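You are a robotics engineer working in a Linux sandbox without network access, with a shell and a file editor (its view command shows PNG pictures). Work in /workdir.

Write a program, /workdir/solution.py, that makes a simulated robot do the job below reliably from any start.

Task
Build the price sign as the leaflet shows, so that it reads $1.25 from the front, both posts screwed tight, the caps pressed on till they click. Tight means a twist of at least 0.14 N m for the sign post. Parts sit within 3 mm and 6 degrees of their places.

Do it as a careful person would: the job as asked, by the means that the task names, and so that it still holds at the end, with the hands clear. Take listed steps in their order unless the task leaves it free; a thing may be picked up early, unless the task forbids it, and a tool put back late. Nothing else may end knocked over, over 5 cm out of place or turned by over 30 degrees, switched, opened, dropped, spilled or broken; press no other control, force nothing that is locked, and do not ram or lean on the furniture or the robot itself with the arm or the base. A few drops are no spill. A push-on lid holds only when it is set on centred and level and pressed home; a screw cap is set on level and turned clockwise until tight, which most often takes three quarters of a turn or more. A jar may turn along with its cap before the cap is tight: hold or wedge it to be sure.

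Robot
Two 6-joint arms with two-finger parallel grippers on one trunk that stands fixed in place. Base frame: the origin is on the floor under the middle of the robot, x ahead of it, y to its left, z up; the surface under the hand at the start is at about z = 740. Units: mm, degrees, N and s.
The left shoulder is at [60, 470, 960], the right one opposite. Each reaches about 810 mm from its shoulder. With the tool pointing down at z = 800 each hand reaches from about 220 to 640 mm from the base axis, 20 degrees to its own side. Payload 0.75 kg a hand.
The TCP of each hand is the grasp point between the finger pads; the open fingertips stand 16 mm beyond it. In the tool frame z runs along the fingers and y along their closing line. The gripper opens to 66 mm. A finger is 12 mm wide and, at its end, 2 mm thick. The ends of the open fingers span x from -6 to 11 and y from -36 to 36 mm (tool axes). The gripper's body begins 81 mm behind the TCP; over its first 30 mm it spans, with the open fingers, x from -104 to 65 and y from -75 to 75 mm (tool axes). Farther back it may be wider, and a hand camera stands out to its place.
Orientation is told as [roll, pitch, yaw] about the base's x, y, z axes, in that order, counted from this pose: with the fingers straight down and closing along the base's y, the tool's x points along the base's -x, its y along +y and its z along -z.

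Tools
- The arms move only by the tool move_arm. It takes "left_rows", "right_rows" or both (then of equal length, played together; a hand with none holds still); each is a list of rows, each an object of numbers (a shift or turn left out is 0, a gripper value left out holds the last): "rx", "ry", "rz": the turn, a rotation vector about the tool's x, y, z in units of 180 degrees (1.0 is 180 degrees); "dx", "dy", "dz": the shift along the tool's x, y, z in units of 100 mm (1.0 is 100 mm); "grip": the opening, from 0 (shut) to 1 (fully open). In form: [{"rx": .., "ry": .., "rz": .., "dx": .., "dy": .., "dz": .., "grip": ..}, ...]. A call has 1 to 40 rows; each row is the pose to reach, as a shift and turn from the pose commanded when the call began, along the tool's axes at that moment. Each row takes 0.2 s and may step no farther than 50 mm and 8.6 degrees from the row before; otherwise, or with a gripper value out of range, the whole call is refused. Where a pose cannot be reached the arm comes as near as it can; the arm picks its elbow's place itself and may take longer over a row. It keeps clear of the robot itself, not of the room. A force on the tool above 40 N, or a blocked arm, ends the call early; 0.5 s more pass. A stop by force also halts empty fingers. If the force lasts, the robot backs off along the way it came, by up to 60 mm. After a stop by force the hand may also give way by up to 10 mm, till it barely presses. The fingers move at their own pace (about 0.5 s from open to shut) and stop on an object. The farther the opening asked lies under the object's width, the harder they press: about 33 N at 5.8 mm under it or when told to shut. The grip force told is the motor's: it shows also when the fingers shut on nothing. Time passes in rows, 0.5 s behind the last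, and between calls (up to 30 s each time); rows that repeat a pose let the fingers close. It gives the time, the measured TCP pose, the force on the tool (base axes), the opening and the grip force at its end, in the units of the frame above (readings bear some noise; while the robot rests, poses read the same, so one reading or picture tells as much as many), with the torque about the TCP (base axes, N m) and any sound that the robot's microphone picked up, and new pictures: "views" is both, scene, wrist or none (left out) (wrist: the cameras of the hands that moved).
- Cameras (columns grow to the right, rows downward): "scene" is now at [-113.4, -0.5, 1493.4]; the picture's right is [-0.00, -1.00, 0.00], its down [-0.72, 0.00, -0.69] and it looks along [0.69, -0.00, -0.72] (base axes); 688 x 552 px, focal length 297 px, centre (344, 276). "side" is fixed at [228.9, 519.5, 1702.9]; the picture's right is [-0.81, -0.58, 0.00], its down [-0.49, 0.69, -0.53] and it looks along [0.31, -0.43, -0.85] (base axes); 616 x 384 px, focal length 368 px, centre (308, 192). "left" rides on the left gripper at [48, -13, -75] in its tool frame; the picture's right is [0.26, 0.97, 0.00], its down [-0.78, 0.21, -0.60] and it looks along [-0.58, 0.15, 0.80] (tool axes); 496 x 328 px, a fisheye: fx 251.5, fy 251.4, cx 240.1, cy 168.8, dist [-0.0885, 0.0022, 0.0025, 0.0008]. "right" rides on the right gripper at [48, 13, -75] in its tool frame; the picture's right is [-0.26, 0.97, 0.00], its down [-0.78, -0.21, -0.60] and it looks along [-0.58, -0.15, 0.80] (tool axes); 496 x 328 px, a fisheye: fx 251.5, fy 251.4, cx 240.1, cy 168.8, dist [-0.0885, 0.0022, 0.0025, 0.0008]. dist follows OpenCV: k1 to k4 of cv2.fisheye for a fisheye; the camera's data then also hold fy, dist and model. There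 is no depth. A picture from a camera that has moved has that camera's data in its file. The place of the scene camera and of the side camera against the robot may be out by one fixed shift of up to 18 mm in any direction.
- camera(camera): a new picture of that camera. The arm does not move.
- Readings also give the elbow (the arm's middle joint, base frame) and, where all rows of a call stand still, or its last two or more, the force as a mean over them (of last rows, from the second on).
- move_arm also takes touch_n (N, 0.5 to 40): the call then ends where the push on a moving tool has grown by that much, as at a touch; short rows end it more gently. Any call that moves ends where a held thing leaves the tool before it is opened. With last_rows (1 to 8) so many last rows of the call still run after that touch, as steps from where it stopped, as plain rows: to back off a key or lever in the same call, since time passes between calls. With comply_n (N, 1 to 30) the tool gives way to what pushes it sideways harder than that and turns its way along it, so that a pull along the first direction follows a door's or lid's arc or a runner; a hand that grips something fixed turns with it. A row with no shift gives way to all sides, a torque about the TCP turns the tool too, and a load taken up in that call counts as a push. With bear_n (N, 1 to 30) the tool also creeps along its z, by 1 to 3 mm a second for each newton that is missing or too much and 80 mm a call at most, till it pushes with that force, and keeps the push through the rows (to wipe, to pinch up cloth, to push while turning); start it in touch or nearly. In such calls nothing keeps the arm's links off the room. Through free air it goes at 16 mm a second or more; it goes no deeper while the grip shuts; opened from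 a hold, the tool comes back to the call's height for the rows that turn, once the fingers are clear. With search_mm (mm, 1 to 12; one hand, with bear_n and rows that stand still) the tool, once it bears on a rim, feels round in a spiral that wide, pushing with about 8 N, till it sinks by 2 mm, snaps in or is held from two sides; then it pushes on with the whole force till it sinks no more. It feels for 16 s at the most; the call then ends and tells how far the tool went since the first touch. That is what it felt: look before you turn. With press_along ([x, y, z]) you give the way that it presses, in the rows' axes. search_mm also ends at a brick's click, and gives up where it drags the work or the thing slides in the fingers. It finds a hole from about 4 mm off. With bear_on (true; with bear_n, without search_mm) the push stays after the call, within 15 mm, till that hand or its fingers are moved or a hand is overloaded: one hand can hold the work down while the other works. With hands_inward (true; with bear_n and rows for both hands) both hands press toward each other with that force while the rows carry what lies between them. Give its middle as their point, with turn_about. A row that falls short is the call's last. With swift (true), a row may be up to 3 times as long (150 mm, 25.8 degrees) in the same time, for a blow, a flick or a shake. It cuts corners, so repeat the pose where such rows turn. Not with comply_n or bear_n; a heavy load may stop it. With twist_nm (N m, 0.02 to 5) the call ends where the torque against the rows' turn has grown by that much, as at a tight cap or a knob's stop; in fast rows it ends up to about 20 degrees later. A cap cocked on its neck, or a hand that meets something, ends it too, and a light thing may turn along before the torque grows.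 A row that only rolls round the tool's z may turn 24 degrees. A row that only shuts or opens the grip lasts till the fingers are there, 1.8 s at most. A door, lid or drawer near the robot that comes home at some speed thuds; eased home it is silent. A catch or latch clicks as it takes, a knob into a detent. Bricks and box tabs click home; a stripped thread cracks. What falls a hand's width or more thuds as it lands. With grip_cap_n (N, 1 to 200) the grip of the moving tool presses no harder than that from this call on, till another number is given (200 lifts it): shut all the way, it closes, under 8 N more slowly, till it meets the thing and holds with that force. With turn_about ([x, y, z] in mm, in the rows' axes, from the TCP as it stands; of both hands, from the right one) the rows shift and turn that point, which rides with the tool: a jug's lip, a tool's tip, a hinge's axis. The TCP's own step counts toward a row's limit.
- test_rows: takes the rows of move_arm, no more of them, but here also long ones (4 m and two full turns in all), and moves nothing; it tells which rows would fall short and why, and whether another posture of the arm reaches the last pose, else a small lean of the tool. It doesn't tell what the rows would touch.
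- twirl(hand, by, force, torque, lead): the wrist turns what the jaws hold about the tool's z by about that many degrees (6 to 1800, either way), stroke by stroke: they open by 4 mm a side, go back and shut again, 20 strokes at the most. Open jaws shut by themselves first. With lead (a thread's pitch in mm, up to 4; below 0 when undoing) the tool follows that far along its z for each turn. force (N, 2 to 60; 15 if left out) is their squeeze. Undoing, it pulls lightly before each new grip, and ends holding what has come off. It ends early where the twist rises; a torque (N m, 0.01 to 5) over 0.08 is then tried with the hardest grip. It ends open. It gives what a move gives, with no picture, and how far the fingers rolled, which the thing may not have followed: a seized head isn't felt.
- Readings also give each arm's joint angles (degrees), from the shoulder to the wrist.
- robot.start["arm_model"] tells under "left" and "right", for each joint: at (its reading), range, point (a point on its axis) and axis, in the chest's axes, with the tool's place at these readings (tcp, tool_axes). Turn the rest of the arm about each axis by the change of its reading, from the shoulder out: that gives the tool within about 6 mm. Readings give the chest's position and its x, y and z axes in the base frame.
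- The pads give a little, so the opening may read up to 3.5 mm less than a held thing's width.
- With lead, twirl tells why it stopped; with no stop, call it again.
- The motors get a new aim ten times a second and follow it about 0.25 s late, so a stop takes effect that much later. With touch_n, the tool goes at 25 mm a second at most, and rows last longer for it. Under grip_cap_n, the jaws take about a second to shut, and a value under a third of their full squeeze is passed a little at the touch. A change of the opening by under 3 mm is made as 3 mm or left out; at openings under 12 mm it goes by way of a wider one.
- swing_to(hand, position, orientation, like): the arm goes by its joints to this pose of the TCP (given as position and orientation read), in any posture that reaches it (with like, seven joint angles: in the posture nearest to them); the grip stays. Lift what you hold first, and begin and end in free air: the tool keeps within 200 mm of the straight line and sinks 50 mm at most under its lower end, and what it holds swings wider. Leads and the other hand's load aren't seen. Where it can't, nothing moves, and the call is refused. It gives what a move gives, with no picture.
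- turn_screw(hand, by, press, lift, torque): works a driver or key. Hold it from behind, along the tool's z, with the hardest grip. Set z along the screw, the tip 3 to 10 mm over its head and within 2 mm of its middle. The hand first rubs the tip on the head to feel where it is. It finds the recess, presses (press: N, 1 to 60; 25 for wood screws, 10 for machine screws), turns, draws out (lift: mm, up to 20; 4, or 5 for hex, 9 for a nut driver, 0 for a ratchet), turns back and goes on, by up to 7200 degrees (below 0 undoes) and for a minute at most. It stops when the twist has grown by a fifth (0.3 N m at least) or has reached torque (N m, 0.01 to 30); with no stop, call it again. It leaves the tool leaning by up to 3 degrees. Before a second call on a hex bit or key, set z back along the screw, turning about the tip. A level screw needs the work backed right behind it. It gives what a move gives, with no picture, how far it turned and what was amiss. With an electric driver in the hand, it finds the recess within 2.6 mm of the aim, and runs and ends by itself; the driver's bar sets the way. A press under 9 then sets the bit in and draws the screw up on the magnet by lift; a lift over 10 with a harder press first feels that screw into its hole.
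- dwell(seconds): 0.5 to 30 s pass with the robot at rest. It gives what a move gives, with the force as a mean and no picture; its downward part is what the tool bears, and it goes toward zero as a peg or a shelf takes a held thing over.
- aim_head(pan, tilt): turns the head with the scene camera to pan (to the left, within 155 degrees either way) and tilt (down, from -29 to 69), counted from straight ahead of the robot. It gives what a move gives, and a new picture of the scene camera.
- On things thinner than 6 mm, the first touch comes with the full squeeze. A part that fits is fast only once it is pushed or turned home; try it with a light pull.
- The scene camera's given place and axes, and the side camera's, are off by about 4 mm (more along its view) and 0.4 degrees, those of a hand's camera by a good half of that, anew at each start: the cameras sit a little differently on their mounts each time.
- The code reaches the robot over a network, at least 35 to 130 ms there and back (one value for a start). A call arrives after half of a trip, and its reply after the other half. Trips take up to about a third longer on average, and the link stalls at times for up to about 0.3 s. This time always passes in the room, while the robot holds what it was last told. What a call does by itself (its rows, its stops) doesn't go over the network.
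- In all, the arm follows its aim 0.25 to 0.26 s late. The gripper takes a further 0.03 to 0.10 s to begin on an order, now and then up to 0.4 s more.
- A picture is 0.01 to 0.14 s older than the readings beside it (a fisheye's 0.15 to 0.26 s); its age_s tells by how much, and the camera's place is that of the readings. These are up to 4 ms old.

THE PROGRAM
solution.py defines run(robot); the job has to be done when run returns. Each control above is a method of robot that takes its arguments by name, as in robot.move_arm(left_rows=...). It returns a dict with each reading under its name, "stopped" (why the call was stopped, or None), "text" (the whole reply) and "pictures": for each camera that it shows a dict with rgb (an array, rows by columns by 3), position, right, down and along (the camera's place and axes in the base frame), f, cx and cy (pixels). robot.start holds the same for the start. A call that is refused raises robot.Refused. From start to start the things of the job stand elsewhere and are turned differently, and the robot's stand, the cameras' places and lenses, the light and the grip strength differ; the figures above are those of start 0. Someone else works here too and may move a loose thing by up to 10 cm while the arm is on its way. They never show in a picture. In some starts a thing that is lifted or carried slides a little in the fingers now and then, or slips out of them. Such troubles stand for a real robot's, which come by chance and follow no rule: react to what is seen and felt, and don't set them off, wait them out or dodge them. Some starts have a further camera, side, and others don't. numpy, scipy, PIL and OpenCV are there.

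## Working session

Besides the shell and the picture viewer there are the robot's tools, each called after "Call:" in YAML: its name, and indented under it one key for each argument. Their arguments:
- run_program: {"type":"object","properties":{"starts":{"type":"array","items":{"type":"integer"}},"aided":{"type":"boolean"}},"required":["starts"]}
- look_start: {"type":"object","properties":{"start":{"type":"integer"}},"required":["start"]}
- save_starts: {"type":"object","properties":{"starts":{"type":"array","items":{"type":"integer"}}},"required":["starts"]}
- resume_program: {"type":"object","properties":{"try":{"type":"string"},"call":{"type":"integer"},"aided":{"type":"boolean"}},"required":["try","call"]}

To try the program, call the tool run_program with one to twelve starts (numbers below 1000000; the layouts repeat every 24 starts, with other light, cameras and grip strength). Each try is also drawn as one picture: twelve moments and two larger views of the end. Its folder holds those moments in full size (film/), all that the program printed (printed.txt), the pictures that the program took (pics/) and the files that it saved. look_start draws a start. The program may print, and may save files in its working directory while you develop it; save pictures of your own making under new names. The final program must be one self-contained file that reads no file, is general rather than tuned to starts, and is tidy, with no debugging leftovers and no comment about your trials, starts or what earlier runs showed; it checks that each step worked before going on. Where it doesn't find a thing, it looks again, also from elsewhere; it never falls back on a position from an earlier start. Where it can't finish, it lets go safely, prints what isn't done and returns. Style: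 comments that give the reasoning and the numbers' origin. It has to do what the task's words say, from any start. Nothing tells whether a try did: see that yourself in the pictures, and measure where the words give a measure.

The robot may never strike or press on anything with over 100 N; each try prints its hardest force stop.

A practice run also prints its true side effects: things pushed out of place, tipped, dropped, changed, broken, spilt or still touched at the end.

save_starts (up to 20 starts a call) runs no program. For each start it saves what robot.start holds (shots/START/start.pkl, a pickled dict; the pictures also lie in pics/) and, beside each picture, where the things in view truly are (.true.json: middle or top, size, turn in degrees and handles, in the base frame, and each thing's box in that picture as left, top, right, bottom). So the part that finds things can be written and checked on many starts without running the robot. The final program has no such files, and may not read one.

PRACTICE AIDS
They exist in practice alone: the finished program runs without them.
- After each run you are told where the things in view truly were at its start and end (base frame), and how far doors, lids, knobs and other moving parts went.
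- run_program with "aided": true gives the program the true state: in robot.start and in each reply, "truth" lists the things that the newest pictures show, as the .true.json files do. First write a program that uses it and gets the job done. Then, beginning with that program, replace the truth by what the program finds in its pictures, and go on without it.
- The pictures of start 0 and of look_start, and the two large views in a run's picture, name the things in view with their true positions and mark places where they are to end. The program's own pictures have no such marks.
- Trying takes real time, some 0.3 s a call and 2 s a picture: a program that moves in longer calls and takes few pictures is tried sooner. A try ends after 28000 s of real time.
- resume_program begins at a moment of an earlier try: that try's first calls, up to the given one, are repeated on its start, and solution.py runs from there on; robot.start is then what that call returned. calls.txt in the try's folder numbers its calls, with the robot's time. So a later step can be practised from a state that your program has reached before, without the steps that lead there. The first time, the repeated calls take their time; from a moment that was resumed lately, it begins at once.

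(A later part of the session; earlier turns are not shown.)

```bash
cd /workdir && cat src/f_belief.py src/i_finding.py
```

```text
# ---------------------------------------------------------------------------
# The belief: one Kalman filter over the arms' errors, the cameras' mounts and all parts' places.
# Every picture corrects them together, so a held part is known well against its target even
# though the arm itself is millimetres and degrees from where it reads.
# ---------------------------------------------------------------------------

def transfer(T):
    """The matrix that turns a small shift and turn of a frame into that of a frame at T in it."""
    R, arm = T[:3, :3].T, np.radians(np.cross(np.eye(3), T[:3, 3]).T)
    return np.block([[R, R @ arm], [np.zeros((3, 3)), R]])


def sigmas(shift, angle):
    return np.r_[np.broadcast_to(shift, 3), np.broadcast_to(angle, 3)]


def spread_about(frame, sigma):
    """The covariance, in a body's axes, of shifts and turns of so many mm and degrees about a frame in it."""
    A = transfer(inverse(frame))
    return A @ np.diag(np.square(sigma)) @ A.T


# A fit of a body to a picture: the share of its outline that lies on edges, how many pixels were searched,
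# how far it moved for that, and its covariances against the camera.
Match = collections.namedtuple("Match", "share outline reach moved prior after slack")


class Body:
    """A rigid thing whose place counts from its parent: another body, an arm, or the room (None)."""

    def __init__(self, kind, place, parent=None):
        self.kind, self.place, self.parent = kind, place, parent
        self.shape = SHAPES.get(kind)
        self.slots = self.play = None  # play: the mm and degrees by which it can move once it is fitted
        self.lost = self.checked = False

    @property
    def pose(self):
        return self.place if self.parent is None else self.parent.pose @ self.place

    @property
    def missing(self):
        return self.lost or isinstance(self.parent, Body) and self.parent.missing

    def slope(self, size):
        """How its pose, in its own axes, changes with the filter's state."""
        J = np.zeros((6, size)) if self.parent is None else transfer(self.place) @ self.parent.slope(size)
        J[:, self.slots] += np.eye(6)
        return J

    def correct(self, step):
        self.place = self.place @ nudge(step)

    def rides_on(self, other):
        return self is other or self.parent is other or isinstance(self.parent, Body) and self.parent.rides_on(other)


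class Belief:
    def __init__(self):
        self.frames = []
        self.spread = np.zeros((0, 0))

    def add(self, frame, sigma):
        n = len(self.spread)
        frame.slots = slice(n, n + len(sigma))
        self.spread = np.pad(self.spread, (0, len(sigma)))
        self.spread[frame.slots, frame.slots] = np.diag(np.square(sigma))
        self.frames.append(frame)
        return frame

    def slope(self, body, base=None):
        """How the body's pose against base changes with the state."""
        J = body.slope(len(self.spread))
        if base is not None:
            J = J - transfer(inverse(base.pose) @ body.pose) @ base.slope(len(self.spread))
        return J

    def doubt(self, body, base=None):
        J = self.slope(body, base)
        return J @ self.spread @ J.T

    def correct(self, step):
        for frame in self.frames:
            frame.correct(step[frame.slots])

    def rewrite(self, slots, rows, sigma):
        """The states in slots become rows @ state, with fresh noise."""
        F = np.eye(len(self.spread))
        F[slots] = rows
        self.spread = F @ self.spread @ F.T
        self.spread[slots, slots] += np.diag(np.square(sigma))

    def loosen(self, body, spread):
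        self.spread[body.slots, body.slots] += spread

    def attach(self, body, parent, sigma=np.zeros(6)):
        """Hands the body to another parent where it is."""
        rows = self.slope(body, parent)
        body.place, body.parent = body.pose if parent is None else inverse(parent.pose) @ body.pose, parent
        body.play = None
        self.rewrite(body.slots, rows, sigma)

    def put(self, body, parent, place, sigma):
        """Forgets where the body was: it is at place on parent."""
        body.place, body.parent, body.lost, body.play = place, parent, False, None
        self.rewrite(body.slots, 0.0, sigma)

    def pin(self, body, place, play):
        """The body is fitted to its parent, so it helps to place the cameras and cannot drift off."""
        self.put(body, body.parent, place, play)
        body.play = play

    def match(self, view, camera, body, hiders, slack=0.0, shape=None, trueness=0.1):
        """Fits a body's edges to a picture, allowing for the further covariance slack. The shape is true to
        so many mm, which no number of pictures improves. Gives None if too little of it is in view."""
        shape, back = shape or body.shape, inverse(camera.pose)
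        place = start = back @ body.pose
        hiders = [(solid, back @ where) for solid, where in hiders]
        outline = Outline(view, shape, place, hiders)
        fewest = 9 if body.kind == "cap" else 14
        if len(outline.pixels) < fewest:
            return None
        prior = self.doubt(body, camera) + slack + np.diag(sigmas(trueness, 0.8 * trueness) ** 2)
        wander = np.sqrt(np.sum(outline.slope @ prior * outline.slope, 1))
        widest = int(np.clip(3 * np.percentile(wander, 90) + 2, 4, 60))
        for reach in [widest] * (1 + (widest > 16)) + [10] * (widest > 10) + [4, 3]:
            moved = gap(start, place)
            outline = Outline(view, shape, place, hiders).search(reach)
            if len(outline.pixels) < fewest - 3:
                return None
            data = outline.slope, outline.offsets, outline.weights
            first = best_start(*data, -moved, prior, EDGE_NOISE) if reach > 4 else np.zeros(6)
            step, after, _ = settle(*data, -moved, prior, first, (2, 1.4, 1, 0.8, 0.8), EDGE_NOISE)
            place = place @ nudge(step)
        outline, moved = Outline(view, shape, place, hiders).search(3), gap(start, place)
        believable = moved @ np.linalg.solve(prior, moved) < 7 ** 2
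        return Match(outline.found() * believable, outline, widest, moved, prior, after, slack)

    def accept(self, match, camera, body):
        self.loosen(body, match.slack)
        gain = self.spread @ self.slope(body, camera).T @ np.linalg.inv(match.prior)
        self.spread -= gain @ (match.prior - match.after) @ gain.T
        self.spread = (self.spread + self.spread.T) / 2
        self.correct(gain @ match.moved)


# ---------------------------------------------------------------------------
# Finding things: colours say where a thing may be, its edges whether it is there.
# ---------------------------------------------------------------------------

# The table between the robot's deck, the leaflets, the neighbouring kit and the wall.
TABLE_GRID = np.array(list(itertools.product(np.arange(205, 745, 4.0), np.arange(-480, 700, 4.0), [TABLE])))


def likeness(view, camera):
    """For each stuff a picture that tells from 0 to 1 how much a pixel looks like it.
    Colours count against the table's, which takes out the light's strength and cast."""
    pixels = view.project(carry(inverse(camera.pose), TABLE_GRID[::23]))
    u, v = np.round(pixels[view.sees(pixels)]).astype(int).T
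    smooth = cv2.GaussianBlur(view.rgb, (0, 0), 0.8) + 8
    table = smooth[v, u][smooth[v, u, 0] > 1.1 * smooth[v, u, 2]]  # wood is the only large thing redder than blue
    r, g, b = np.log(smooth / (np.median(table, 0) if len(table) else 128)).transpose(2, 0, 1)
    blue, red, yellow = ramp(b - r, 0.65, 0.95), ramp(r - g, 0.25, 0.55), ramp(g - b, 0.3, 0.6)
    grey = np.maximum(ramp(b - r, 0.1, 0.25) * ramp(-r, 0.1, 0.3), ramp(-g, 0.55, 0.85))
    return {BLUE: blue, RED: red, YELLOW: yellow, WHITE: ramp(b, 0.2, 0.4) * (1 - blue), DARK: grey * (1 - blue) * (1 - red)}


def covered(view, camera, small, large):
    """The pixels on which these solids are seen, with a margin."""
    mask, back = np.zeros((view.height, view.width), np.uint8), inverse(camera.pose)
    for shape, place in small:
        points = carry(back @ place, shape.skin)
        points = points[unit(points)[:, 2] > 0.3]
        if len(points):
            cv2.fillConvexPoly(mask, cv2.convexHull(np.round(view.project(points)).astype(np.int32)), 1)
    rows, columns = np.mgrid[0:view.height:4, 0:view.width:4]
    far = view.rays(np.c_[columns.ravel(), rows.ravel()] + 1.5) * 2000
    for shape, place in large:
        there = inverse(back @ place)
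        hidden = shape.hides(there[:3, 3], carry(there, far), 0).reshape(rows.shape)
        mask |= np.kron(hidden, np.ones((4, 4), np.uint8))[:view.height, :view.width]
    return (cv2.dilate(mask, np.ones((5, 5), np.uint8)) > 0) | ~view.usable


UNSEEN = 0.3  # what a hidden point counts, between the 0 of a wrong look and the 1 of the right one


def peaks(scores, places, most):
    """The best few (score, place) that lie apart."""
    found = []
    while len(found) < most and scores.max(initial=0) > 0.42:
        found.append((scores.max(), places[scores.argmax()]))
        scores = np.where(length(places - found[-1][1]) < 25, 0, scores)
    return found


def colour_sightings(view, camera, like, hidden, points, rests, grid, most):
    """The few (score, pose) at which a thing's points fall best on its colour. rests are the ways in which
    it may lie at the origin, grid the places to try."""
    back = inverse(camera.pose)
    image = cv2.GaussianBlur(np.where(hidden, UNSEEN, like).astype(np.float32), (0, 0), 0.8)
    wide = cv2.dilate(image, np.ones((7, 7), np.uint8))

    def values(image, P):
        P = carry(back, P)
        return np.where(P[..., 2] > 20, view.sample(image, view.project(P)), UNSEEN).mean(1)

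    found, kept = [], []
    for rest in rests:
        turned = carry(rest, points)
        places = grid[np.concatenate([values(wide, part[:, None] + turned[:6]) > 0.5 for part in np.array_split(grid, 4)])]
        if len(places):
            places = places[::len(places) // 8000 + 1]
            scores = values(image, places[:, None] + turned)
            found += [(score, shifted(rest, at)) for score, at in peaks(scores, places, most)]
    for score, place in sorted(found, key=lambda item: -item[0]):
        if len(kept) < most and all(length(carry(place, points) - carry(other, points)).mean() > 12 for _, other in kept):
            kept.append((score, place))
    return kept


def post_sightings(view, camera, hidden, grid, most):
    """Chrome has no colour of its own: the few (score, pose) at which a post's sides fall best on edges."""
    level = np.log(cv2.GaussianBlur(view.rgb, (0, 0), 0.7) + 12)
    du, dv = (cv2.Sobel(level, cv2.CV_32F, *order, scale=1 / 8) for order in ((1, 0), (0, 1)))
    # For each of twelve directions, where an edge runs that way rather than across it.
    edges = np.array([cv2.dilate(ramp(length(c * du + s * dv) - 1.5 * length(c * dv - s * du), 0.005, 0.04), np.ones((2, 2)))
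                      for c, s in zip(np.cos(np.arange(12) * np.pi / 12), np.sin(np.arange(12) * np.pi / 12))])
    edges[:, hidden] = UNSEEN
    back = inverse(camera.pose)
    grid = grid[view.sees(view.project(carry(back, grid + 20 * UP))) & (carry(back, grid)[:, 2] > 20)]
    side, scores = unit(np.cross(UP, grid - camera.pose[:3, 3])), np.zeros(len(grid))
    rows = SHAPES["post"].rounds[::4, 2:4]
    for radius, z in rows:
        ends = [view.project(carry(back, grid + s * radius * side + z * UP)) for s in (-1, 1)]
        direction = np.round(np.arctan2(*(ends[1] - ends[0]).T[::-1]) * 12 / np.pi).astype(int) % 12
        for u, v in (np.ceil(end).astype(int).T for end in ends):
            scores += edges[direction, v.clip(0, view.height - 1), u.clip(0, view.width - 1)] / (2 * len(rows))
    return [(score, pose(at)) for score, at in peaks(scores, grid, most)]


def scattered(points):
    return np.random.default_rng(0).permutation(points)[:90]


def turns(angles):
    return [pose(R=rot_z(angle)) for angle in angles]


# For each kind: its stuff, points that show this stuff, and how it may stand on the table.
# The rack and the stand, which face the robot, are known by the plain rims of the tiles and of the red card in them.
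LOOKS = {
    "rack": (YELLOW, scattered([np.add(at, (0.84 * x, -3, z)) for kind, at in CONTENTS["rack"]
                                for x in (SHAPES[kind].low[0], SHAPES[kind].high[0]) for z in range(18, 72, 9)]),
             turns(range(-130, -49, 4))),
    "stand": (RED, scattered([(x, 20, z) for x in range(-88, 89, 11)
                              for z in (21 if abs(x) > 70 else 74 - 14 * (x / 95) ** 2, 81 - 14 * (x / 95) ** 2)]),
              turns(range(-130, -49, 8))),
    "base": (BLUE, scattered(SHAPES["base"].skin * 0.96), turns(range(0, 180, 4))),
    "tile rail": (DARK, scattered(SHAPES["tile rail"].skin * (1, 0.8, 0.9)), turns(range(0, 180, 3))),
    "grooved rail": (DARK, scattered(SHAPES["grooved rail"].skin * (1, 0.8, 0.9)), turns(range(0, 180, 3))),
    "cap": (RED, scattered(SHAPES["cap"].skin * 0.8), turns([0])),
    "post": (CHROME, None, None),
}
# The stuffs for which each kind could be taken.
MISTAKEN = {"base": (DARK,), "rack": (DARK,), "stand": (DARK,), "tile rail": (DARK, CHROME),
            "grooved rail": (DARK, CHROME), "tile": (YELLOW, DARK, CHROME), "point tile": (YELLOW, DARK, CHROME),
            "cap": (RED,), "header card": (RED, WHITE, DARK), "foot card": (WHITE, DARK), "post": ()}
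# Slots that tell the base's front from its back, and the tile rail from the grooved one: points in the
# slots, and the steps from there to points that are plain on either.
MARKS = {"base": ([(x, FOOT_SLOT_Y, BASE_TOP - 1) for x in range(-14, 15, 4)], [(0, -2 * FOOT_SLOT_Y, 0)]),
         "tile rail": ([(x, 0, 19) for x in (-86, -80, -74, -4, 4, 74, 80, 86)], [(0, -7.5, 1), (0, 7.5, 1)])}


def in_sight(view, camera, points, hiders):
    """The pixels of points in the room, and which of them the picture shows."""
    P = carry(inverse(camera.pose), points)
    pixels = view.project(P)
    seen = (P[:, 2] > 5) & view.sees(pixels)
    for shape, place in hiders:
        back = inverse(place)
        seen[seen] = ~shape.hides(carry(back, camera.pose[:3, 3]), carry(back, points[seen]), 0.5)
    return pixels, seen


def slot_contrast(view, camera, kind, place, hiders):
    """How much darker, as a logarithm, a base's or rail's marks are than plain; None if they are hidden."""
    points, steps = MARKS["base" if kind == "base" else "tile rail"]
    points = np.add(points, (0, 0, 2 * (kind == "grooved rail")))
    levels, seen = [], True
    for step in [(0, 0, 0)] + steps:
        pixels, shown = in_sight(view, camera, carry(place, points + step), hiders)
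        levels.append(np.log(view.sample(view.rgb, pixels[None])[0].mean(1) + 8))
        seen = seen & shown
    return float(np.mean((np.mean(levels[1:], 0) - levels[0])[seen])) if np.sum(seen) >= 4 else None


# The middle lines of the price's characters, in mm on a tile's face.
STROKES = {"$": [(7, 11), (4, 16), (-3, 16), (-7, 11), (-5, 5), (5, -5), (7, -11), (3, -16), (-4, -16), (-7, -11)],
           "1": [(-4, 12), (3, 17), (3, -18)],
           "2": [(-7, 10), (-4, 17), (3, 17), (7, 11), (5, 3), (-6, -13), (-7, -17), (8, -17)],
           "5": [(7, 17), (-6, 17), (-6, 1), (0, 5), (6, 1), (7, -10), (3, -17), (-3, -17), (-7, -10)]}


def read_tile(view, camera, tile, hiders):
    """How well a tile's face matches each character; nothing if the face is hidden."""
    x, z = np.meshgrid(np.arange(-16, 17.0), np.arange(69, 13, -1.0))
    points = carry(tile.pose, np.c_[x.ravel(), np.full(x.size, -TILE_THICK / 2), z.ravel()])
    pixels, seen = in_sight(view, camera, points, hiders)
    if seen.mean() < 0.95:
        return {}
    level = np.log(view.sample(view.rgb, pixels.reshape(*x.shape, 2))[..., 0] + 8)
    ink, scores = (np.percentile(level, 85, axis=1, keepdims=True) - level).astype(np.float32), {}
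    for sign, stroke in STROKES.items():
        glyph = cv2.polylines(np.zeros((48, 26), np.float32), [np.array(stroke) * (1, -1) + (13, 24)], False, 1, 3)
        scores[sign] = cv2.matchTemplate(ink, cv2.GaussianBlur(glyph, (0, 0), 1.3), cv2.TM_CCOEFF_NORMED).max()
    return scores


STATION_HEIGHT = 995.0  # the fingers then pass 90 mm above the tallest loose thing
SWEEP = [np.array([x, y, TABLE]) for x in (540.0, 360.0) for y in (300.0, 100.0, -100.0, -300.0, 500.0)]


class Finding(Room):
    def __init__(self, robot):
        super().__init__(robot)
        self.head, self.views = None, []

    def expect(self, kind):
        """A thing of the kit that is yet to be found."""
        body = self.add(kind, pose(), np.zeros(6))
        body.lost = True
        for part, at in CONTENTS.get(kind, ()):
            self.add(part, pose(at), sigmas((2, 1, 0.6) if kind == "stand" else (0.5, 0.4, 0.3), (1.5, 0.4, 0.5)), body)
        return body

    def overview(self):
        view = View(self.robot.camera(camera="scene")["pictures"]["scene"])
        if self.head is None:
            self.head = self.belief.add(Body("camera", view.given), sigmas(9.0, 0.4))
        return view, self.head

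    def lay(self, body, place, shift, angle):
        """The body lies on the table at place, give or take so many mm and degrees."""
        self.belief.put(body, None, place, np.zeros(6))
        self.belief.loosen(body, on_table(body, shift, angle))

    def sightings(self, body, view, camera):
        stuff, points, rests = LOOKS[body.kind]
        known = [other for other in self.bodies if not other.missing]
        small = [(other.shape, other.pose) for other in known if stuff in MISTAKEN[other.kind]]
        small += [solid for arm in self.arms.values() if arm is not camera.parent for solid in arm.solids()]
        large = FIXTURES + [(NEIGHBOUR_KIT, rack.pose) for rack in known if rack.kind == "rack"]
        hidden = covered(view, camera, small, large)
        if stuff == CHROME:
            grid = TABLE_GRID
            for other in known:
                at, shape = carry(inverse(other.pose), grid), other.shape
                grid = grid[np.any((at < shape.low - 9) | (at > shape.high + 9), 1)]
            return post_sightings(view, camera, hidden, grid, 8)
        view.likeness = view.likeness or likeness(view, camera)
        return colour_sightings(view, camera, view.likeness[stuff], hidden, points, rests, TABLE_GRID, 5)

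    def search(self, body, view, camera):
        """Looks for a lost body all over one picture."""
        hiders, shape = self.hiders(camera, body, True), self.whole(body)
        old, finds = (body.parent, body.place), []
        facing = body.pose[:3, 0] if self.riders(body) else None
        for score, place in self.sightings(body, view, camera):
            self.lay(body, place, *((15.0, 6.0) if body.kind == "stand" else (5.0, 3.0)))
            match = self.belief.match(view, camera, body, hiders, shape=shape)
            # A far cap is too small for its edges to tell; chrome, which has only edges, must show them well.
            share = match.share if match else score * (body.kind == "cap")
            if share > (0.76 if body.kind == "post" else 0.5) and share + score > 1.1:
                place = place @ nudge(match.moved) if match else place
                if body.kind == "base" and facing is not None:  # what is built on it may hide its slot
                    place = place @ pose(R=rot_z(180 * (place[:3, 0] @ facing < 0)))
                else:
                    place = self.made_out(body, place, view, camera, hiders)
                finds += [] if place is None else [(share + score, place)]
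        if not finds:
            self.belief.put(body, *old, sigmas(3.0, 3.0))
            body.lost = True
            return False
        place = max(finds, key=lambda find: find[0])[1]
        body.place, body.checked = place, False
        self.lay(body, standing(*place[:2, 3], yaw_of(place)), 10.0 + length(place[:3, 3] - camera.pose[:3, 3]) / 200, 2.5)
        match = self.belief.match(view, camera, body, hiders, shape=shape)
        if match and match.share > 0.5:
            self.belief.accept(match, camera, body)
        return True

    def made_out(self, body, place, view, camera, hiders):
        """The pose of a find, a base's turned to have its slot in front; None if the find stands in another thing
        or is the other rail."""
        others = [(other.shape, other.pose) for other in self.bodies if not other.missing and not other.rides_on(body)]
        if clearance([(body.shape, place)], others, 1) < -4:
            return None
        if body.kind != "base" and not body.kind.endswith("rail"):
            return place
        contrast = slot_contrast(view, camera, body.kind, place, hiders)
        if contrast is None:
            return None
        if body.kind == "base":
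            return place @ pose(R=rot_z(180 * (contrast < 0))) if abs(contrast) > 0.15 else None
        # The tile rail's slots are darker by 0.7 and more; the grooved rail is plain there to within 0.1.
        return place if (contrast > 0.35) == (body.kind == "tile rail") else None

    def review(self, views):
        """Fits all that the pictures (view, camera) show, and notes which loose things are no longer where they were.
        Gives for each body in view the best share of its outline that was found."""
        shares, plain = {}, set()
        for view, camera in views:
            for body, match in self.study(view, camera).items():
                shares[body] = max(match.share, shares.get(body, 0.0))
                plain |= {body} if len(match.outline.pixels) > (18 if body.kind == "cap" else 45) else set()
        for body in plain:
            body.checked |= shares[body] > (0.68 if body.kind == "post" else 0.55)
            vouched = any(shares[other] > 0.6 for other in plain if other.rides_on(body))
            if body.parent is None and shares[body] < (0.25 if body.checked else 0.42) and not vouched:
                body.lost = True
        return shares

    def look(self, *arms):
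        self.call("dwell", seconds=0.5)  # the pictures are a quarter of a second old
        self.views = [(self.picture(arm), arm.camera) for arm in arms]
        return self.review(self.views)

    def search_all(self, views):
        for kind in LOOKS:
            for body in self.all(kind):
                # The red card would pass for a cap.
                if body.lost and not (kind == "cap" and self.all("stand")[0].lost):
                    any(self.search(body, *view) for view in views)

    def peer(self, point, tried, yaws=range(-120, 121, 30)):
        """Looks down on a point between a hand's fingers, from a place that is not among those tried for it."""
        options = []
        for arm, yaw, ahead in itertools.product(self.arms.values(), yaws, (140, 70, 200)):
            at = point[:2] - ahead * rot_z(yaw)[:2, 0]
            for height in (STATION_HEIGHT, STATION_HEIGHT + 60):
                q = arm.aim(pose((*at, height), tool_axes(yaw)), 1)
                new = min([length(at - old) for aim, old in tried if length(aim - point) < 60] + [160])
                if reserve(q) > 5 and new > 60:
                    cost = (np.abs(q - arm.q).max() / 90 + abs(ahead - 140) / 100 + (height - STATION_HEIGHT) / 50
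                            + 3 * bool(arm.held) - new / 60)
                    options.append((cost, at, arm, q))
        for _, at, arm, q in sorted(options, key=lambda option: option[0]):
            if self.room(arm, q, self.obstacles(arm, other_arm=False), 25) >= 25:
                tried.append((point, at))
                self.travel(arm, q, None if arm.held else FULL_OPENING)
                return self.look(arm)
        self.views = []
        return {}

    def find(self, patience):
        """Looks from ever more places until all loose things are found and have been seen from close by."""
        tried, swept, misses, overviewed = [], [], collections.Counter(), False
        for _ in range(patience):
            self.search_all(self.views)
            doubtful = [body for body in self.bodies if body.parent is None and (body.lost or not body.checked)]
            if not doubtful:
                return
            # Posts first, since the arms keep clear only of those that they know.
            body = min(doubtful, key=lambda body: (body.lost, body.kind != "post"))
            if not body.lost:
                share = self.peer(body.pose[:3, 3], tried).get(body, 0.0)
                misses[body] += 1
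                if not body.checked and misses[body] % 3 == 0:
                    body.checked, body.lost = share > 0.5, share <= 0.5
            elif not overviewed:
                for arm in self.arms.values():
                    self.withdraw(arm)
                self.views, overviewed = [self.overview()], True
            else:
                # Where it was seen last, then ever farther from there.
                last = body.pose[:3, 3] * (1, 1, 0) + TABLE * UP
                points = SWEEP + [last] * int(last[0] > 0)
                swept.append(min(points, key=lambda point: length(point - last) * (last[0] > 0)
                                 + 250 * sum(length(point - old) < 1 for old in swept)))
                self.peer(swept[-1], tried)

    def read_tiles(self, rack):
        """The tile for each character of the price."""
        tiles, tried, read = self.all("tile"), [], {}
        for x in (0, -50, 50, 0, -50, 50):
            facing = int(yaw_of(rack.pose)) + 90
            shares = self.peer(carry(rack.pose, (x, 30, 0)), tried, (facing, facing - 20, facing + 20))
            for (view, camera), tile in itertools.product(self.views, tiles):
                scores = read_tile(view, camera, tile, self.hiders(camera, tile)) if shares.get(tile, 0) > 0.6 else {}
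                sign = max(scores, key=scores.get, default=None)
                # The right character matches by about 0.9, the most similar wrong one by 0.75.
                if sign and scores[sign] > read.get(sign, (0.82, None))[0]:
                    read[sign] = scores[sign], tile
            if len({tile for _, tile in read.values()}) == len(STROKES):
                return {".": self.all("point tile")[0], **{sign: tile for sign, (_, tile) in read.items()}}
        raise Stuck("the tiles cannot be read")
```

```bash
cd /workdir && cat src/m_build.py src/n_job.py
```

```text
# ---------------------------------------------------------------------------
# The leaflet's steps. Each can be called again after a mishap and goes on from what has been done.
# ---------------------------------------------------------------------------

POST_SEAT, POST_LOOSE = 16.2, 5.1  # the foot's height when screwed down, and how much higher it stands before
TILE_SLOT_DEPTH, CARD_SLOT_DEPTH = 14.0, 11.0
ROLL_FROM, ROLL_TO = 160.0, -164.0  # the left wrist's range for a clockwise stroke
THREAD = 1440.0  # degrees from the first turn to the seat
TIGHT = 0.23  # N m; with the joints' friction a loose post reads up to 0.21, a tight one 0.27 and more
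CAGE = 8.0  # an opening that leaves a card 2 mm on either side
PARKING = {True: (380, 400), False: (300, -20)}  # where round and other things are set down within reach


class Building(Fitting):
    def __init__(self, robot):
        super().__init__(robot)
        self.base, self.tiles = None, {}
        self.chosen, self.turned, self.snapped = {}, collections.Counter(), {}

    def pick(self, kind, x):
        """Which of two equal parts goes to the stud at x: the nearer one."""
        free = [body for body in self.all(kind) if body not in self.chosen.values()]
        if (kind, x) not in self.chosen:
            self.chosen[kind, x] = min(free, key=lambda body: (body.lost, length(gap(self.base.pose, body.pose)[:2])))
        return self.chosen[kind, x]

    def fetch_for(self, part, seat, errand):
        arm, grip, place = self.fetch(part, errand, footprint(self.base), PARKING[part.kind in ROUND])
        seat.spin_like(place)
        return arm, grip

    def roll(self, arm, to, **options):
        """Rolls the wrist alone to a joint angle."""
        by = ROLL_SIGN[arm.hand] * (to - arm.q[5])
        count = int(abs(by) / 22) + 1
        return self.play(arm, [arm.command @ pose(R=rot_z(by * (i + 1) / count)) for i in range(count)], **options)

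    def wind_back(self, arm, seat, hold):
        """Spins a post's seat, so that a tool at hold on the post has a whole stroke ahead of it."""
        q = arm.aim(seat.pose(POST_LOOSE) @ hold)
        if q is None:
            raise Stuck("the stud is out of reach")
        seat.place = seat.place @ pose(R=rot_z(-ROLL_SIGN[arm.hand] * (ROLL_FROM - q[5])))

    def post_seat(self, x):
        return Seat(self.base, (x, STUD_Y, POST_SEAT), STUD_TOP - POST_SEAT)

    def mount_post(self, x):
        post, seat, arm, grip = self.pick("post", x), self.post_seat(x), self.left, GRIPS["post"][0]
        if post.parent is self.base:
            self.wind_back(arm, seat, grip.place)
            post.place = pose(post.place[:3, 3], seat.place[:3, :3])
            self.close_in(arm, post, grip)
        else:
            errand = Errand(spun("post", seat.pose(POST_LOOSE)), 35, ("left",), lambda grip: grip.pitch == 0)
            arm, grip = self.fetch_for(post, seat, errand)
            self.wind_back(arm, seat, inverse(post.place))
            self.bring(arm, seat)
            self.enter(arm, seat, seat.entry, 5)
            self.slide(arm, self.tool_for(arm, seat.pose(POST_LOOSE - 1)), 25, free=False)
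            self.turned[post] = 0
        self.screw_down(arm, post, seat, grip)

    def screw_down(self, arm, post, seat, grip):
        """Strokes of the wrist, until the twist rises where the thread should end, and at once again in a new grip."""
        stops = 0
        for _ in range(16):
            if arm.held is None:
                self.clasp(arm, grip, "post")
                arm.held, arm.hold = post, grip
                self.belief.attach(post, arm)
            # A post that is off the wrist's axis would be levered; it is taken anew instead.
            if length(post.place[:2, 2]) < np.radians(2.0) and length(carry(post.place, UP * 50)[:2]) < 2.5:
                start, stopped = arm.q[5], self.roll(arm, ROLL_TO, twist_nm=0.1)
                stroke = (start - arm.q[5]) * (1 if self.holds(arm) else 0.5)  # it may have rolled out of the pads
                self.turned[post] += stroke
                stops = (stops if stroke < 90 else 0) + 1 if self.holds(arm) and "torque" in (stopped or "") else 0
            self.relax(arm)
            height = np.clip(seat.miss(post)[2], 0, POST_LOOSE)
            self.let_go(arm, grip.opening)
            self.belief.put(post, self.base, seat.place @ pose(UP * height), sigmas((0.25, 0.25, 1.0), (0.3, 0.3, 0)))
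            self.belief.loosen(self.base, on_table(self.base, 0.4, 0.2))
            if stops >= (2 if self.turned[post] > THREAD - 300 else 4) or self.turned[post] > 2 * THREAD:
                break
            self.roll(arm, ROLL_FROM)
            self.confirm(post, arm, self.other(arm))
            self.steer(arm, post.pose @ grip.place, 1.0, 1.0)
        self.back_off(arm, 80)  # if it is not down, the tightening will tell

    def tighten(self, x):
        """The pads slip on the post's middle at about the twist that is asked; on its foot they bear twice that."""
        post, tried = self.pick("post", x), []
        for _ in range(3):
            arm, grip = self.foot_grip(post, tried)
            tried.append(grip.yaw)
            self.close_in(arm, post, grip)
            hold = inverse(post.pose) @ arm.pose

            def sweep(*angles):
                return [arm.aim(post.pose @ pose(R=rot_z(-angle)) @ hold) for angle in angles]

            self.clasp(arm, grip, "post's foot")
            self.follow(arm, sweep(*range(4, 29, 4)), 50, free=False)
            tight = self.reply[arm.hand + "_torque"][2] > TIGHT and arm.opening > grip.width - 5
            self.relax(arm)
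            self.grip(arm, grip.opening)
            self.belief.loosen(self.base, on_table(self.base, 3.0, 1.5))
            self.back_off(arm, 65)
            self.confirm(post, arm)
            if tight and post.place[2, 3] < POST_SEAT + 2:
                self.belief.pin(post, self.post_seat(x).place, sigmas(0.2, (0.1, 0.1, 0)))
                return
        self.mount_post(x)
        raise Stuck("the post does not get tight")

    def foot_grip(self, post, tried):
        """The joints' friction, which shows in the twist, differs with the posture; so each try takes a new one."""
        options = []
        for arm, yaw, pitch in itertools.product(self.arms.values(), range(0, 360, 15), (45, 52, 59)):
            grip = Grip((0, 0, 24), yaw, pitch, 3, 26, 22, 0)
            tools = [post.pose @ pose(R=rot_z(-angle)) @ grip.place for angle in (0, 15, 30)]
            ease = self.ease(arm, tools, self.obstacles(arm, [post], other_arm=False), grip.opening, post)
            if ease is not None and self.ease_of_taking(arm, post, post.pose, grip) is not None:
                used = sum(abs(wrap(yaw - old)) < 25 for old in tried)
                options.append((ease - abs(arm.aim(tools[1], 1)[3]) / 40 - 2 * used, arm, grip))
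        if not options:
            raise Stuck("no hand reaches the post's foot")
        return max(options, key=lambda option: option[0])[1:]

    def rail_task(self, kind):
        rest = POST_FOOT if kind == "tile rail" else POST_SHOULDER
        seat = Seat(self.base, (0, STUD_Y, POST_SEAT + rest), POST_TOP - rest, (-STUD_X, STUD_X))
        return seat, Errand(spun(kind, seat.pose()), seat.entry + 22, suits=lambda grip: abs(grip.point[0]) <= 20)

    def gather_rail(self, kind):
        """Brings a far rail within reach while there is still room to move it."""
        rail, errand = self.all(kind)[0], self.rail_task(kind)[1]
        for _ in range(2):
            if isinstance(rail.parent, Arm) or self.plan(rail, errand) is None:
                self.relocate(rail, footprint(self.base), PARKING[False], errand)

    def placed(self, part, seat):
        """Whether a part that an earlier try has left in its seat is home; if not, it is taken out again."""
        if part.parent is not seat.parent:
            return False
        seat.spin_like(part.pose)
        self.peer(seat.pose()[:3, 3], [])
        home = self.is_home(part, seat)
        if home:
            self.fix_in(part, seat)
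        return home

    def hang_rail(self, kind):
        rail, (seat, errand) = self.all(kind)[0], self.rail_task(kind)
        if self.placed(rail, seat):
            return
        arm, grip = self.fetch_for(rail, seat, errand)
        # The holding hand's camera sees the end that lies ahead of it; the other hand watches the end behind.
        self.bring(arm, seat, (STUD_X * np.sign(grip.place[0, 0]), 0, 0))
        self.enter(arm, seat, seat.entry, 5)
        if kind == "tile rail":
            shoulder = POST_SHOULDER - POST_FOOT
            self.slide(arm, self.tool_for(arm, seat.pose(shoulder + HOVER)), 40, free=False)
            self.enter(arm, seat, shoulder, 5)
        self.slide(arm, self.tool_for(arm, seat.pose(-1.5)), 40, free=False)
        self.leave(arm, seat, grip.opening, 45)
        self.settle(rail, seat)

    def slot_in(self, kind, x, depth, ends=(0.0,)):
        """A seat in a rail that faces the front, whichever way round the rail hangs."""
        rail = self.all(kind)[0]
        seat = Seat(rail, (x, 0, RAIL_HEIGHT[kind] - depth), depth, ends)
        seat.place = pose(R=rot_z(180 * round(yaw_of(rail.place) / 180))) @ seat.place
        return seat

    def slot_tile(self, sign, x):
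        tile, seat = self.tiles[sign], self.slot_in("tile rail", x, TILE_SLOT_DEPTH)
        if self.placed(tile, seat):
            return
        # The slot is only 1 mm longer than the tile, so a corner goes in first, a little short of the slot's end.
        # The lean also keeps a finger off the tile on the left; in the last slot, more would put the other on the post.
        lean = pose((-0.3, -0.3, 0), rot_y(2 if x == SLOT_X[-1] else 4))
        arm, grip = self.fetch_for(tile, seat, Errand([seat.pose(seat.entry - 3) @ lean], 26, ("right",), play=0))
        self.bring(arm, seat, lean=lean)
        self.enter(arm, seat, seat.entry, 7, lean)
        self.leave(arm, seat, grip.width + 4, 35)
        self.settle(tile, seat)

    def press_cap(self, x):
        cap, rest = self.pick("cap", x), POST_SHOULDER + RAIL_HEIGHT["grooved rail"]
        seat = Seat(self.pick("post", x), (0, 0, rest), POST_TOP - rest)
        if cap.parent is not seat.parent:
            arm, grip = self.fetch_for(cap, seat, Errand(spun("cap", seat.pose(1)), 32))
            self.bring(arm, seat)
            self.enter(arm, seat, seat.entry, 4)
            clicks = self.clicks
            self.slide(arm, self.tool_for(arm, seat.pose(1.5)), 25, free=False)
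            self.press(arm, 36)
            self.snapped[cap] = self.clicks > clicks
            self.leave(arm, seat, grip.opening, 40)
        # The cap may have slid up between the pads; on its top the fingers can press as hard as the arm may.
        for _ in range(2):
            self.snapped[cap] = self.snapped[cap] or self.press_on(cap, 0, 51)
        # One that is down after these pushes has clicked unheard.
        seat.spin_like(cap.pose)
        if not self.is_home(cap, seat) and not self.snapped[cap]:
            raise Stuck("the cap does not click on")

    def header_seat(self):
        return self.slot_in("grooved rail", 0, CARD_SLOT_DEPTH, (-50, 50))

    def slot_header(self):
        card, seat = self.all("header card")[0], self.header_seat()
        if self.placed(card, seat):
            return
        arm, grip = self.fetch_for(card, seat, Errand([seat.pose(3)], 25))
        self.bring(arm, seat, (50 * np.sign(grip.place[0, 0]), 0, 0))
        self.enter(arm, seat, seat.entry, 6)
        self.slide(arm, self.tool_for(arm, seat.pose(0)), 25, free=False)
        self.relax(arm)
        hold = inverse(card.place)
        self.let_go(arm, CAGE)
        self.steady(arm, card, seat, hold)
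        self.settle(card, seat)

    def steady(self, arm, card, seat, hold):
        """The header can lean by 6 degrees in its slots, but within 3 it rights itself. The fingers keep it
        within that till it is at rest."""
        self.rest_in(card, seat)
        self.steer(arm, seat.pose() @ hold, 1.0, 1.0)
        self.grip(arm, CAGE)
        self.call("dwell", seconds=1.0)
        self.grip(arm, 24)
        self.back_off(arm, 40)

    def right_header(self):
        """Leaning by 4 degrees, its middle would be 3 mm out of place. Each look measures the lean afresh."""
        card, seat, tried = self.all("header card")[0], self.header_seat(), []
        for tries in range(4):
            self.fix_in(card, seat)
            self.belief.loosen(card, spread_about(pose(UP * CARD_SLOT_DEPTH / 2), sigmas(0.1, (3.0, 0.1, 0.1))))
            if self.peer(carry(card.pose, (0, 0, 40)), tried).get(card, 0.0) < SEEN:
                self.confirm(card, *self.arms.values())
            if abs(seat.miss(card)[3]) < 2.8:
                return self.fix_in(card, seat)
            takings = self.takings(card, card.pose, Errand([], 0), 3)
            if not takings or tries == 3:
                raise Stuck("the header card leans")
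            _, arm, grip = takings[0]
            self.close_in(arm, card, grip)
            self.steady(arm, card, seat, grip.place)

    def slot_foot_card(self):
        """Upright over this slot the gripper's bar would meet the header. So the card goes in leaning forward,
        as far as the slot's mouth lets it; then the front finger tips it up, and it drops."""
        card, lean, depth = self.all("foot card")[0], pose(R=rot_x(18.5)), 3.5
        seat = Seat(self.base, (0, FOOT_SLOT_Y, BASE_TOP - CARD_SLOT_DEPTH), CARD_SLOT_DEPTH)
        if self.placed(card, seat):
            return
        arm, _ = self.fetch_for(card, seat, Errand([seat.pose(seat.entry - depth) @ lean], 25))
        self.bring(arm, seat, lean=lean)
        self.enter(arm, seat, seat.entry, depth, lean)
        # Opened to 13 mm and leaning by 26 degrees, the front tip pushes 1 mm past upright and the rear finger is clear.
        tips = carry(inverse(card.place), (PAD_MIDDLE, 0, FINGERTIP))[2]
        tipped = self.tool_for(arm, seat.pose(seat.entry - 2.5) @ pose((0, 4.8, tips), rot_x(26)) @ pose(-tips * UP))
        arm.held = None
        self.rest_in(card, seat)
        self.slide(arm, tipped, 20, 13, free=False)
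        self.back_off(arm, 40)
        self.grip(arm, FULL_OPENING)
        self.settle(card, seat)


# ---------------------------------------------------------------------------
# The job: the steps in the leaflet's order, each tried again after a mishap.
# ---------------------------------------------------------------------------

KIT = ("rack", "stand", "base", "tile rail", "grooved rail", "cap", "cap", "post", "post")
TRIES = 6


class Job(Building):
    @property
    def mishaps(self):
        return Stuck, self.robot.Refused, np.linalg.LinAlgError

    def steps(self):
        yield "finding the parts", self.survey
        yield "bringing the base within reach", lambda: self.place_base(self.base)
        for side, x in (("right", STUD_X), ("left", -STUD_X)):
            yield "screwing on the %s post" % side, functools.partial(self.mount_post, x)
        for side, x in (("right", STUD_X), ("left", -STUD_X)):
            yield "tightening the %s post" % side, functools.partial(self.tighten, x)
        yield "the tile rail", functools.partial(self.hang_rail, "tile rail")
        yield "bringing the grooved rail within reach", functools.partial(self.gather_rail, "grooved rail")
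        for sign, x in zip(PRICE, SLOT_X):
            yield "the tile '%s'" % sign, functools.partial(self.slot_tile, sign, x)
        yield "the grooved rail", functools.partial(self.hang_rail, "grooved rail")
        for side, x in (("right", STUD_X), ("left", -STUD_X)):
            yield "the %s cap" % side, functools.partial(self.press_cap, x)
        yield "the header card", self.slot_header
        yield "setting the header upright", self.right_header
        yield "the foot card", self.slot_foot_card
        yield "a last look at the header", self.right_header

    def survey(self):
        if self.base is None:
            for arm in self.arms.values():
                self.swing(arm, REST[arm.hand])
                self.calibrate_camera(arm)
            self.call("aim_head", pan=0, tilt=48)
            for kind in KIT:
                self.expect(kind)
            self.base = self.all("base")[0]
        self.find(24)
        lost = sorted({body.kind for body in self.bodies if body.lost})
        if lost:
            raise Stuck("not found: " + ", ".join(lost))
        self.tiles = self.read_tiles(self.all("rack")[0])

    def get_clear(self):
        """After a mishap: notes what has slipped out, and takes both hands away from what they were at."""
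        for arm in self.arms.values():
            if arm.held is not None and not self.holds(arm):
                part, arm.held = arm.held, None
                self.belief.attach(part, None)
                part.lost = True
            if arm.held is not None:
                self.lift(arm)
            elif self.room(arm, arm.q, self.obstacles(arm, other_arm=False), 15) < 15:
                self.back_off(arm, 60)

    def attempt(self, name, step):
        """Does a step, after a mishap again from a new look at everything. Tells whether it is done."""
        for tries in range(TRIES):
            try:
                if tries:
                    self.get_clear()
                    self.look(*self.arms.values())
                if self.base is not None:
                    self.views = self.views if tries else []
                    self.find(14 if tries else 5)
                step()
                return True
            except self.mishaps as trouble:
                print("%s: %s" % (name, trouble))
        return False

    def finish(self):
        """Sets what is still held down on a free spot of the table and takes the hands clear."""
        for arm, _ in itertools.product(self.arms.values(), range(3)):
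            try:
                self.get_clear()
                if arm.held is not None:
                    self.relocate(arm.held, footprint(self.base), PARKING[False])
                self.withdraw(arm)
            except self.mishaps as trouble:
                print("clearing the %s hand: %s" % (arm.hand, trouble))

    def work(self):
        steps = list(self.steps())
        try:
            while steps and self.attempt(*steps[0]):
                steps.pop(0)
        finally:
            self.finish()
            print("Not done: " + ", ".join(name for name, _ in steps) if steps else "The sign is built and reads " + PRICE)


def run(robot):
    Job(robot).work()
```

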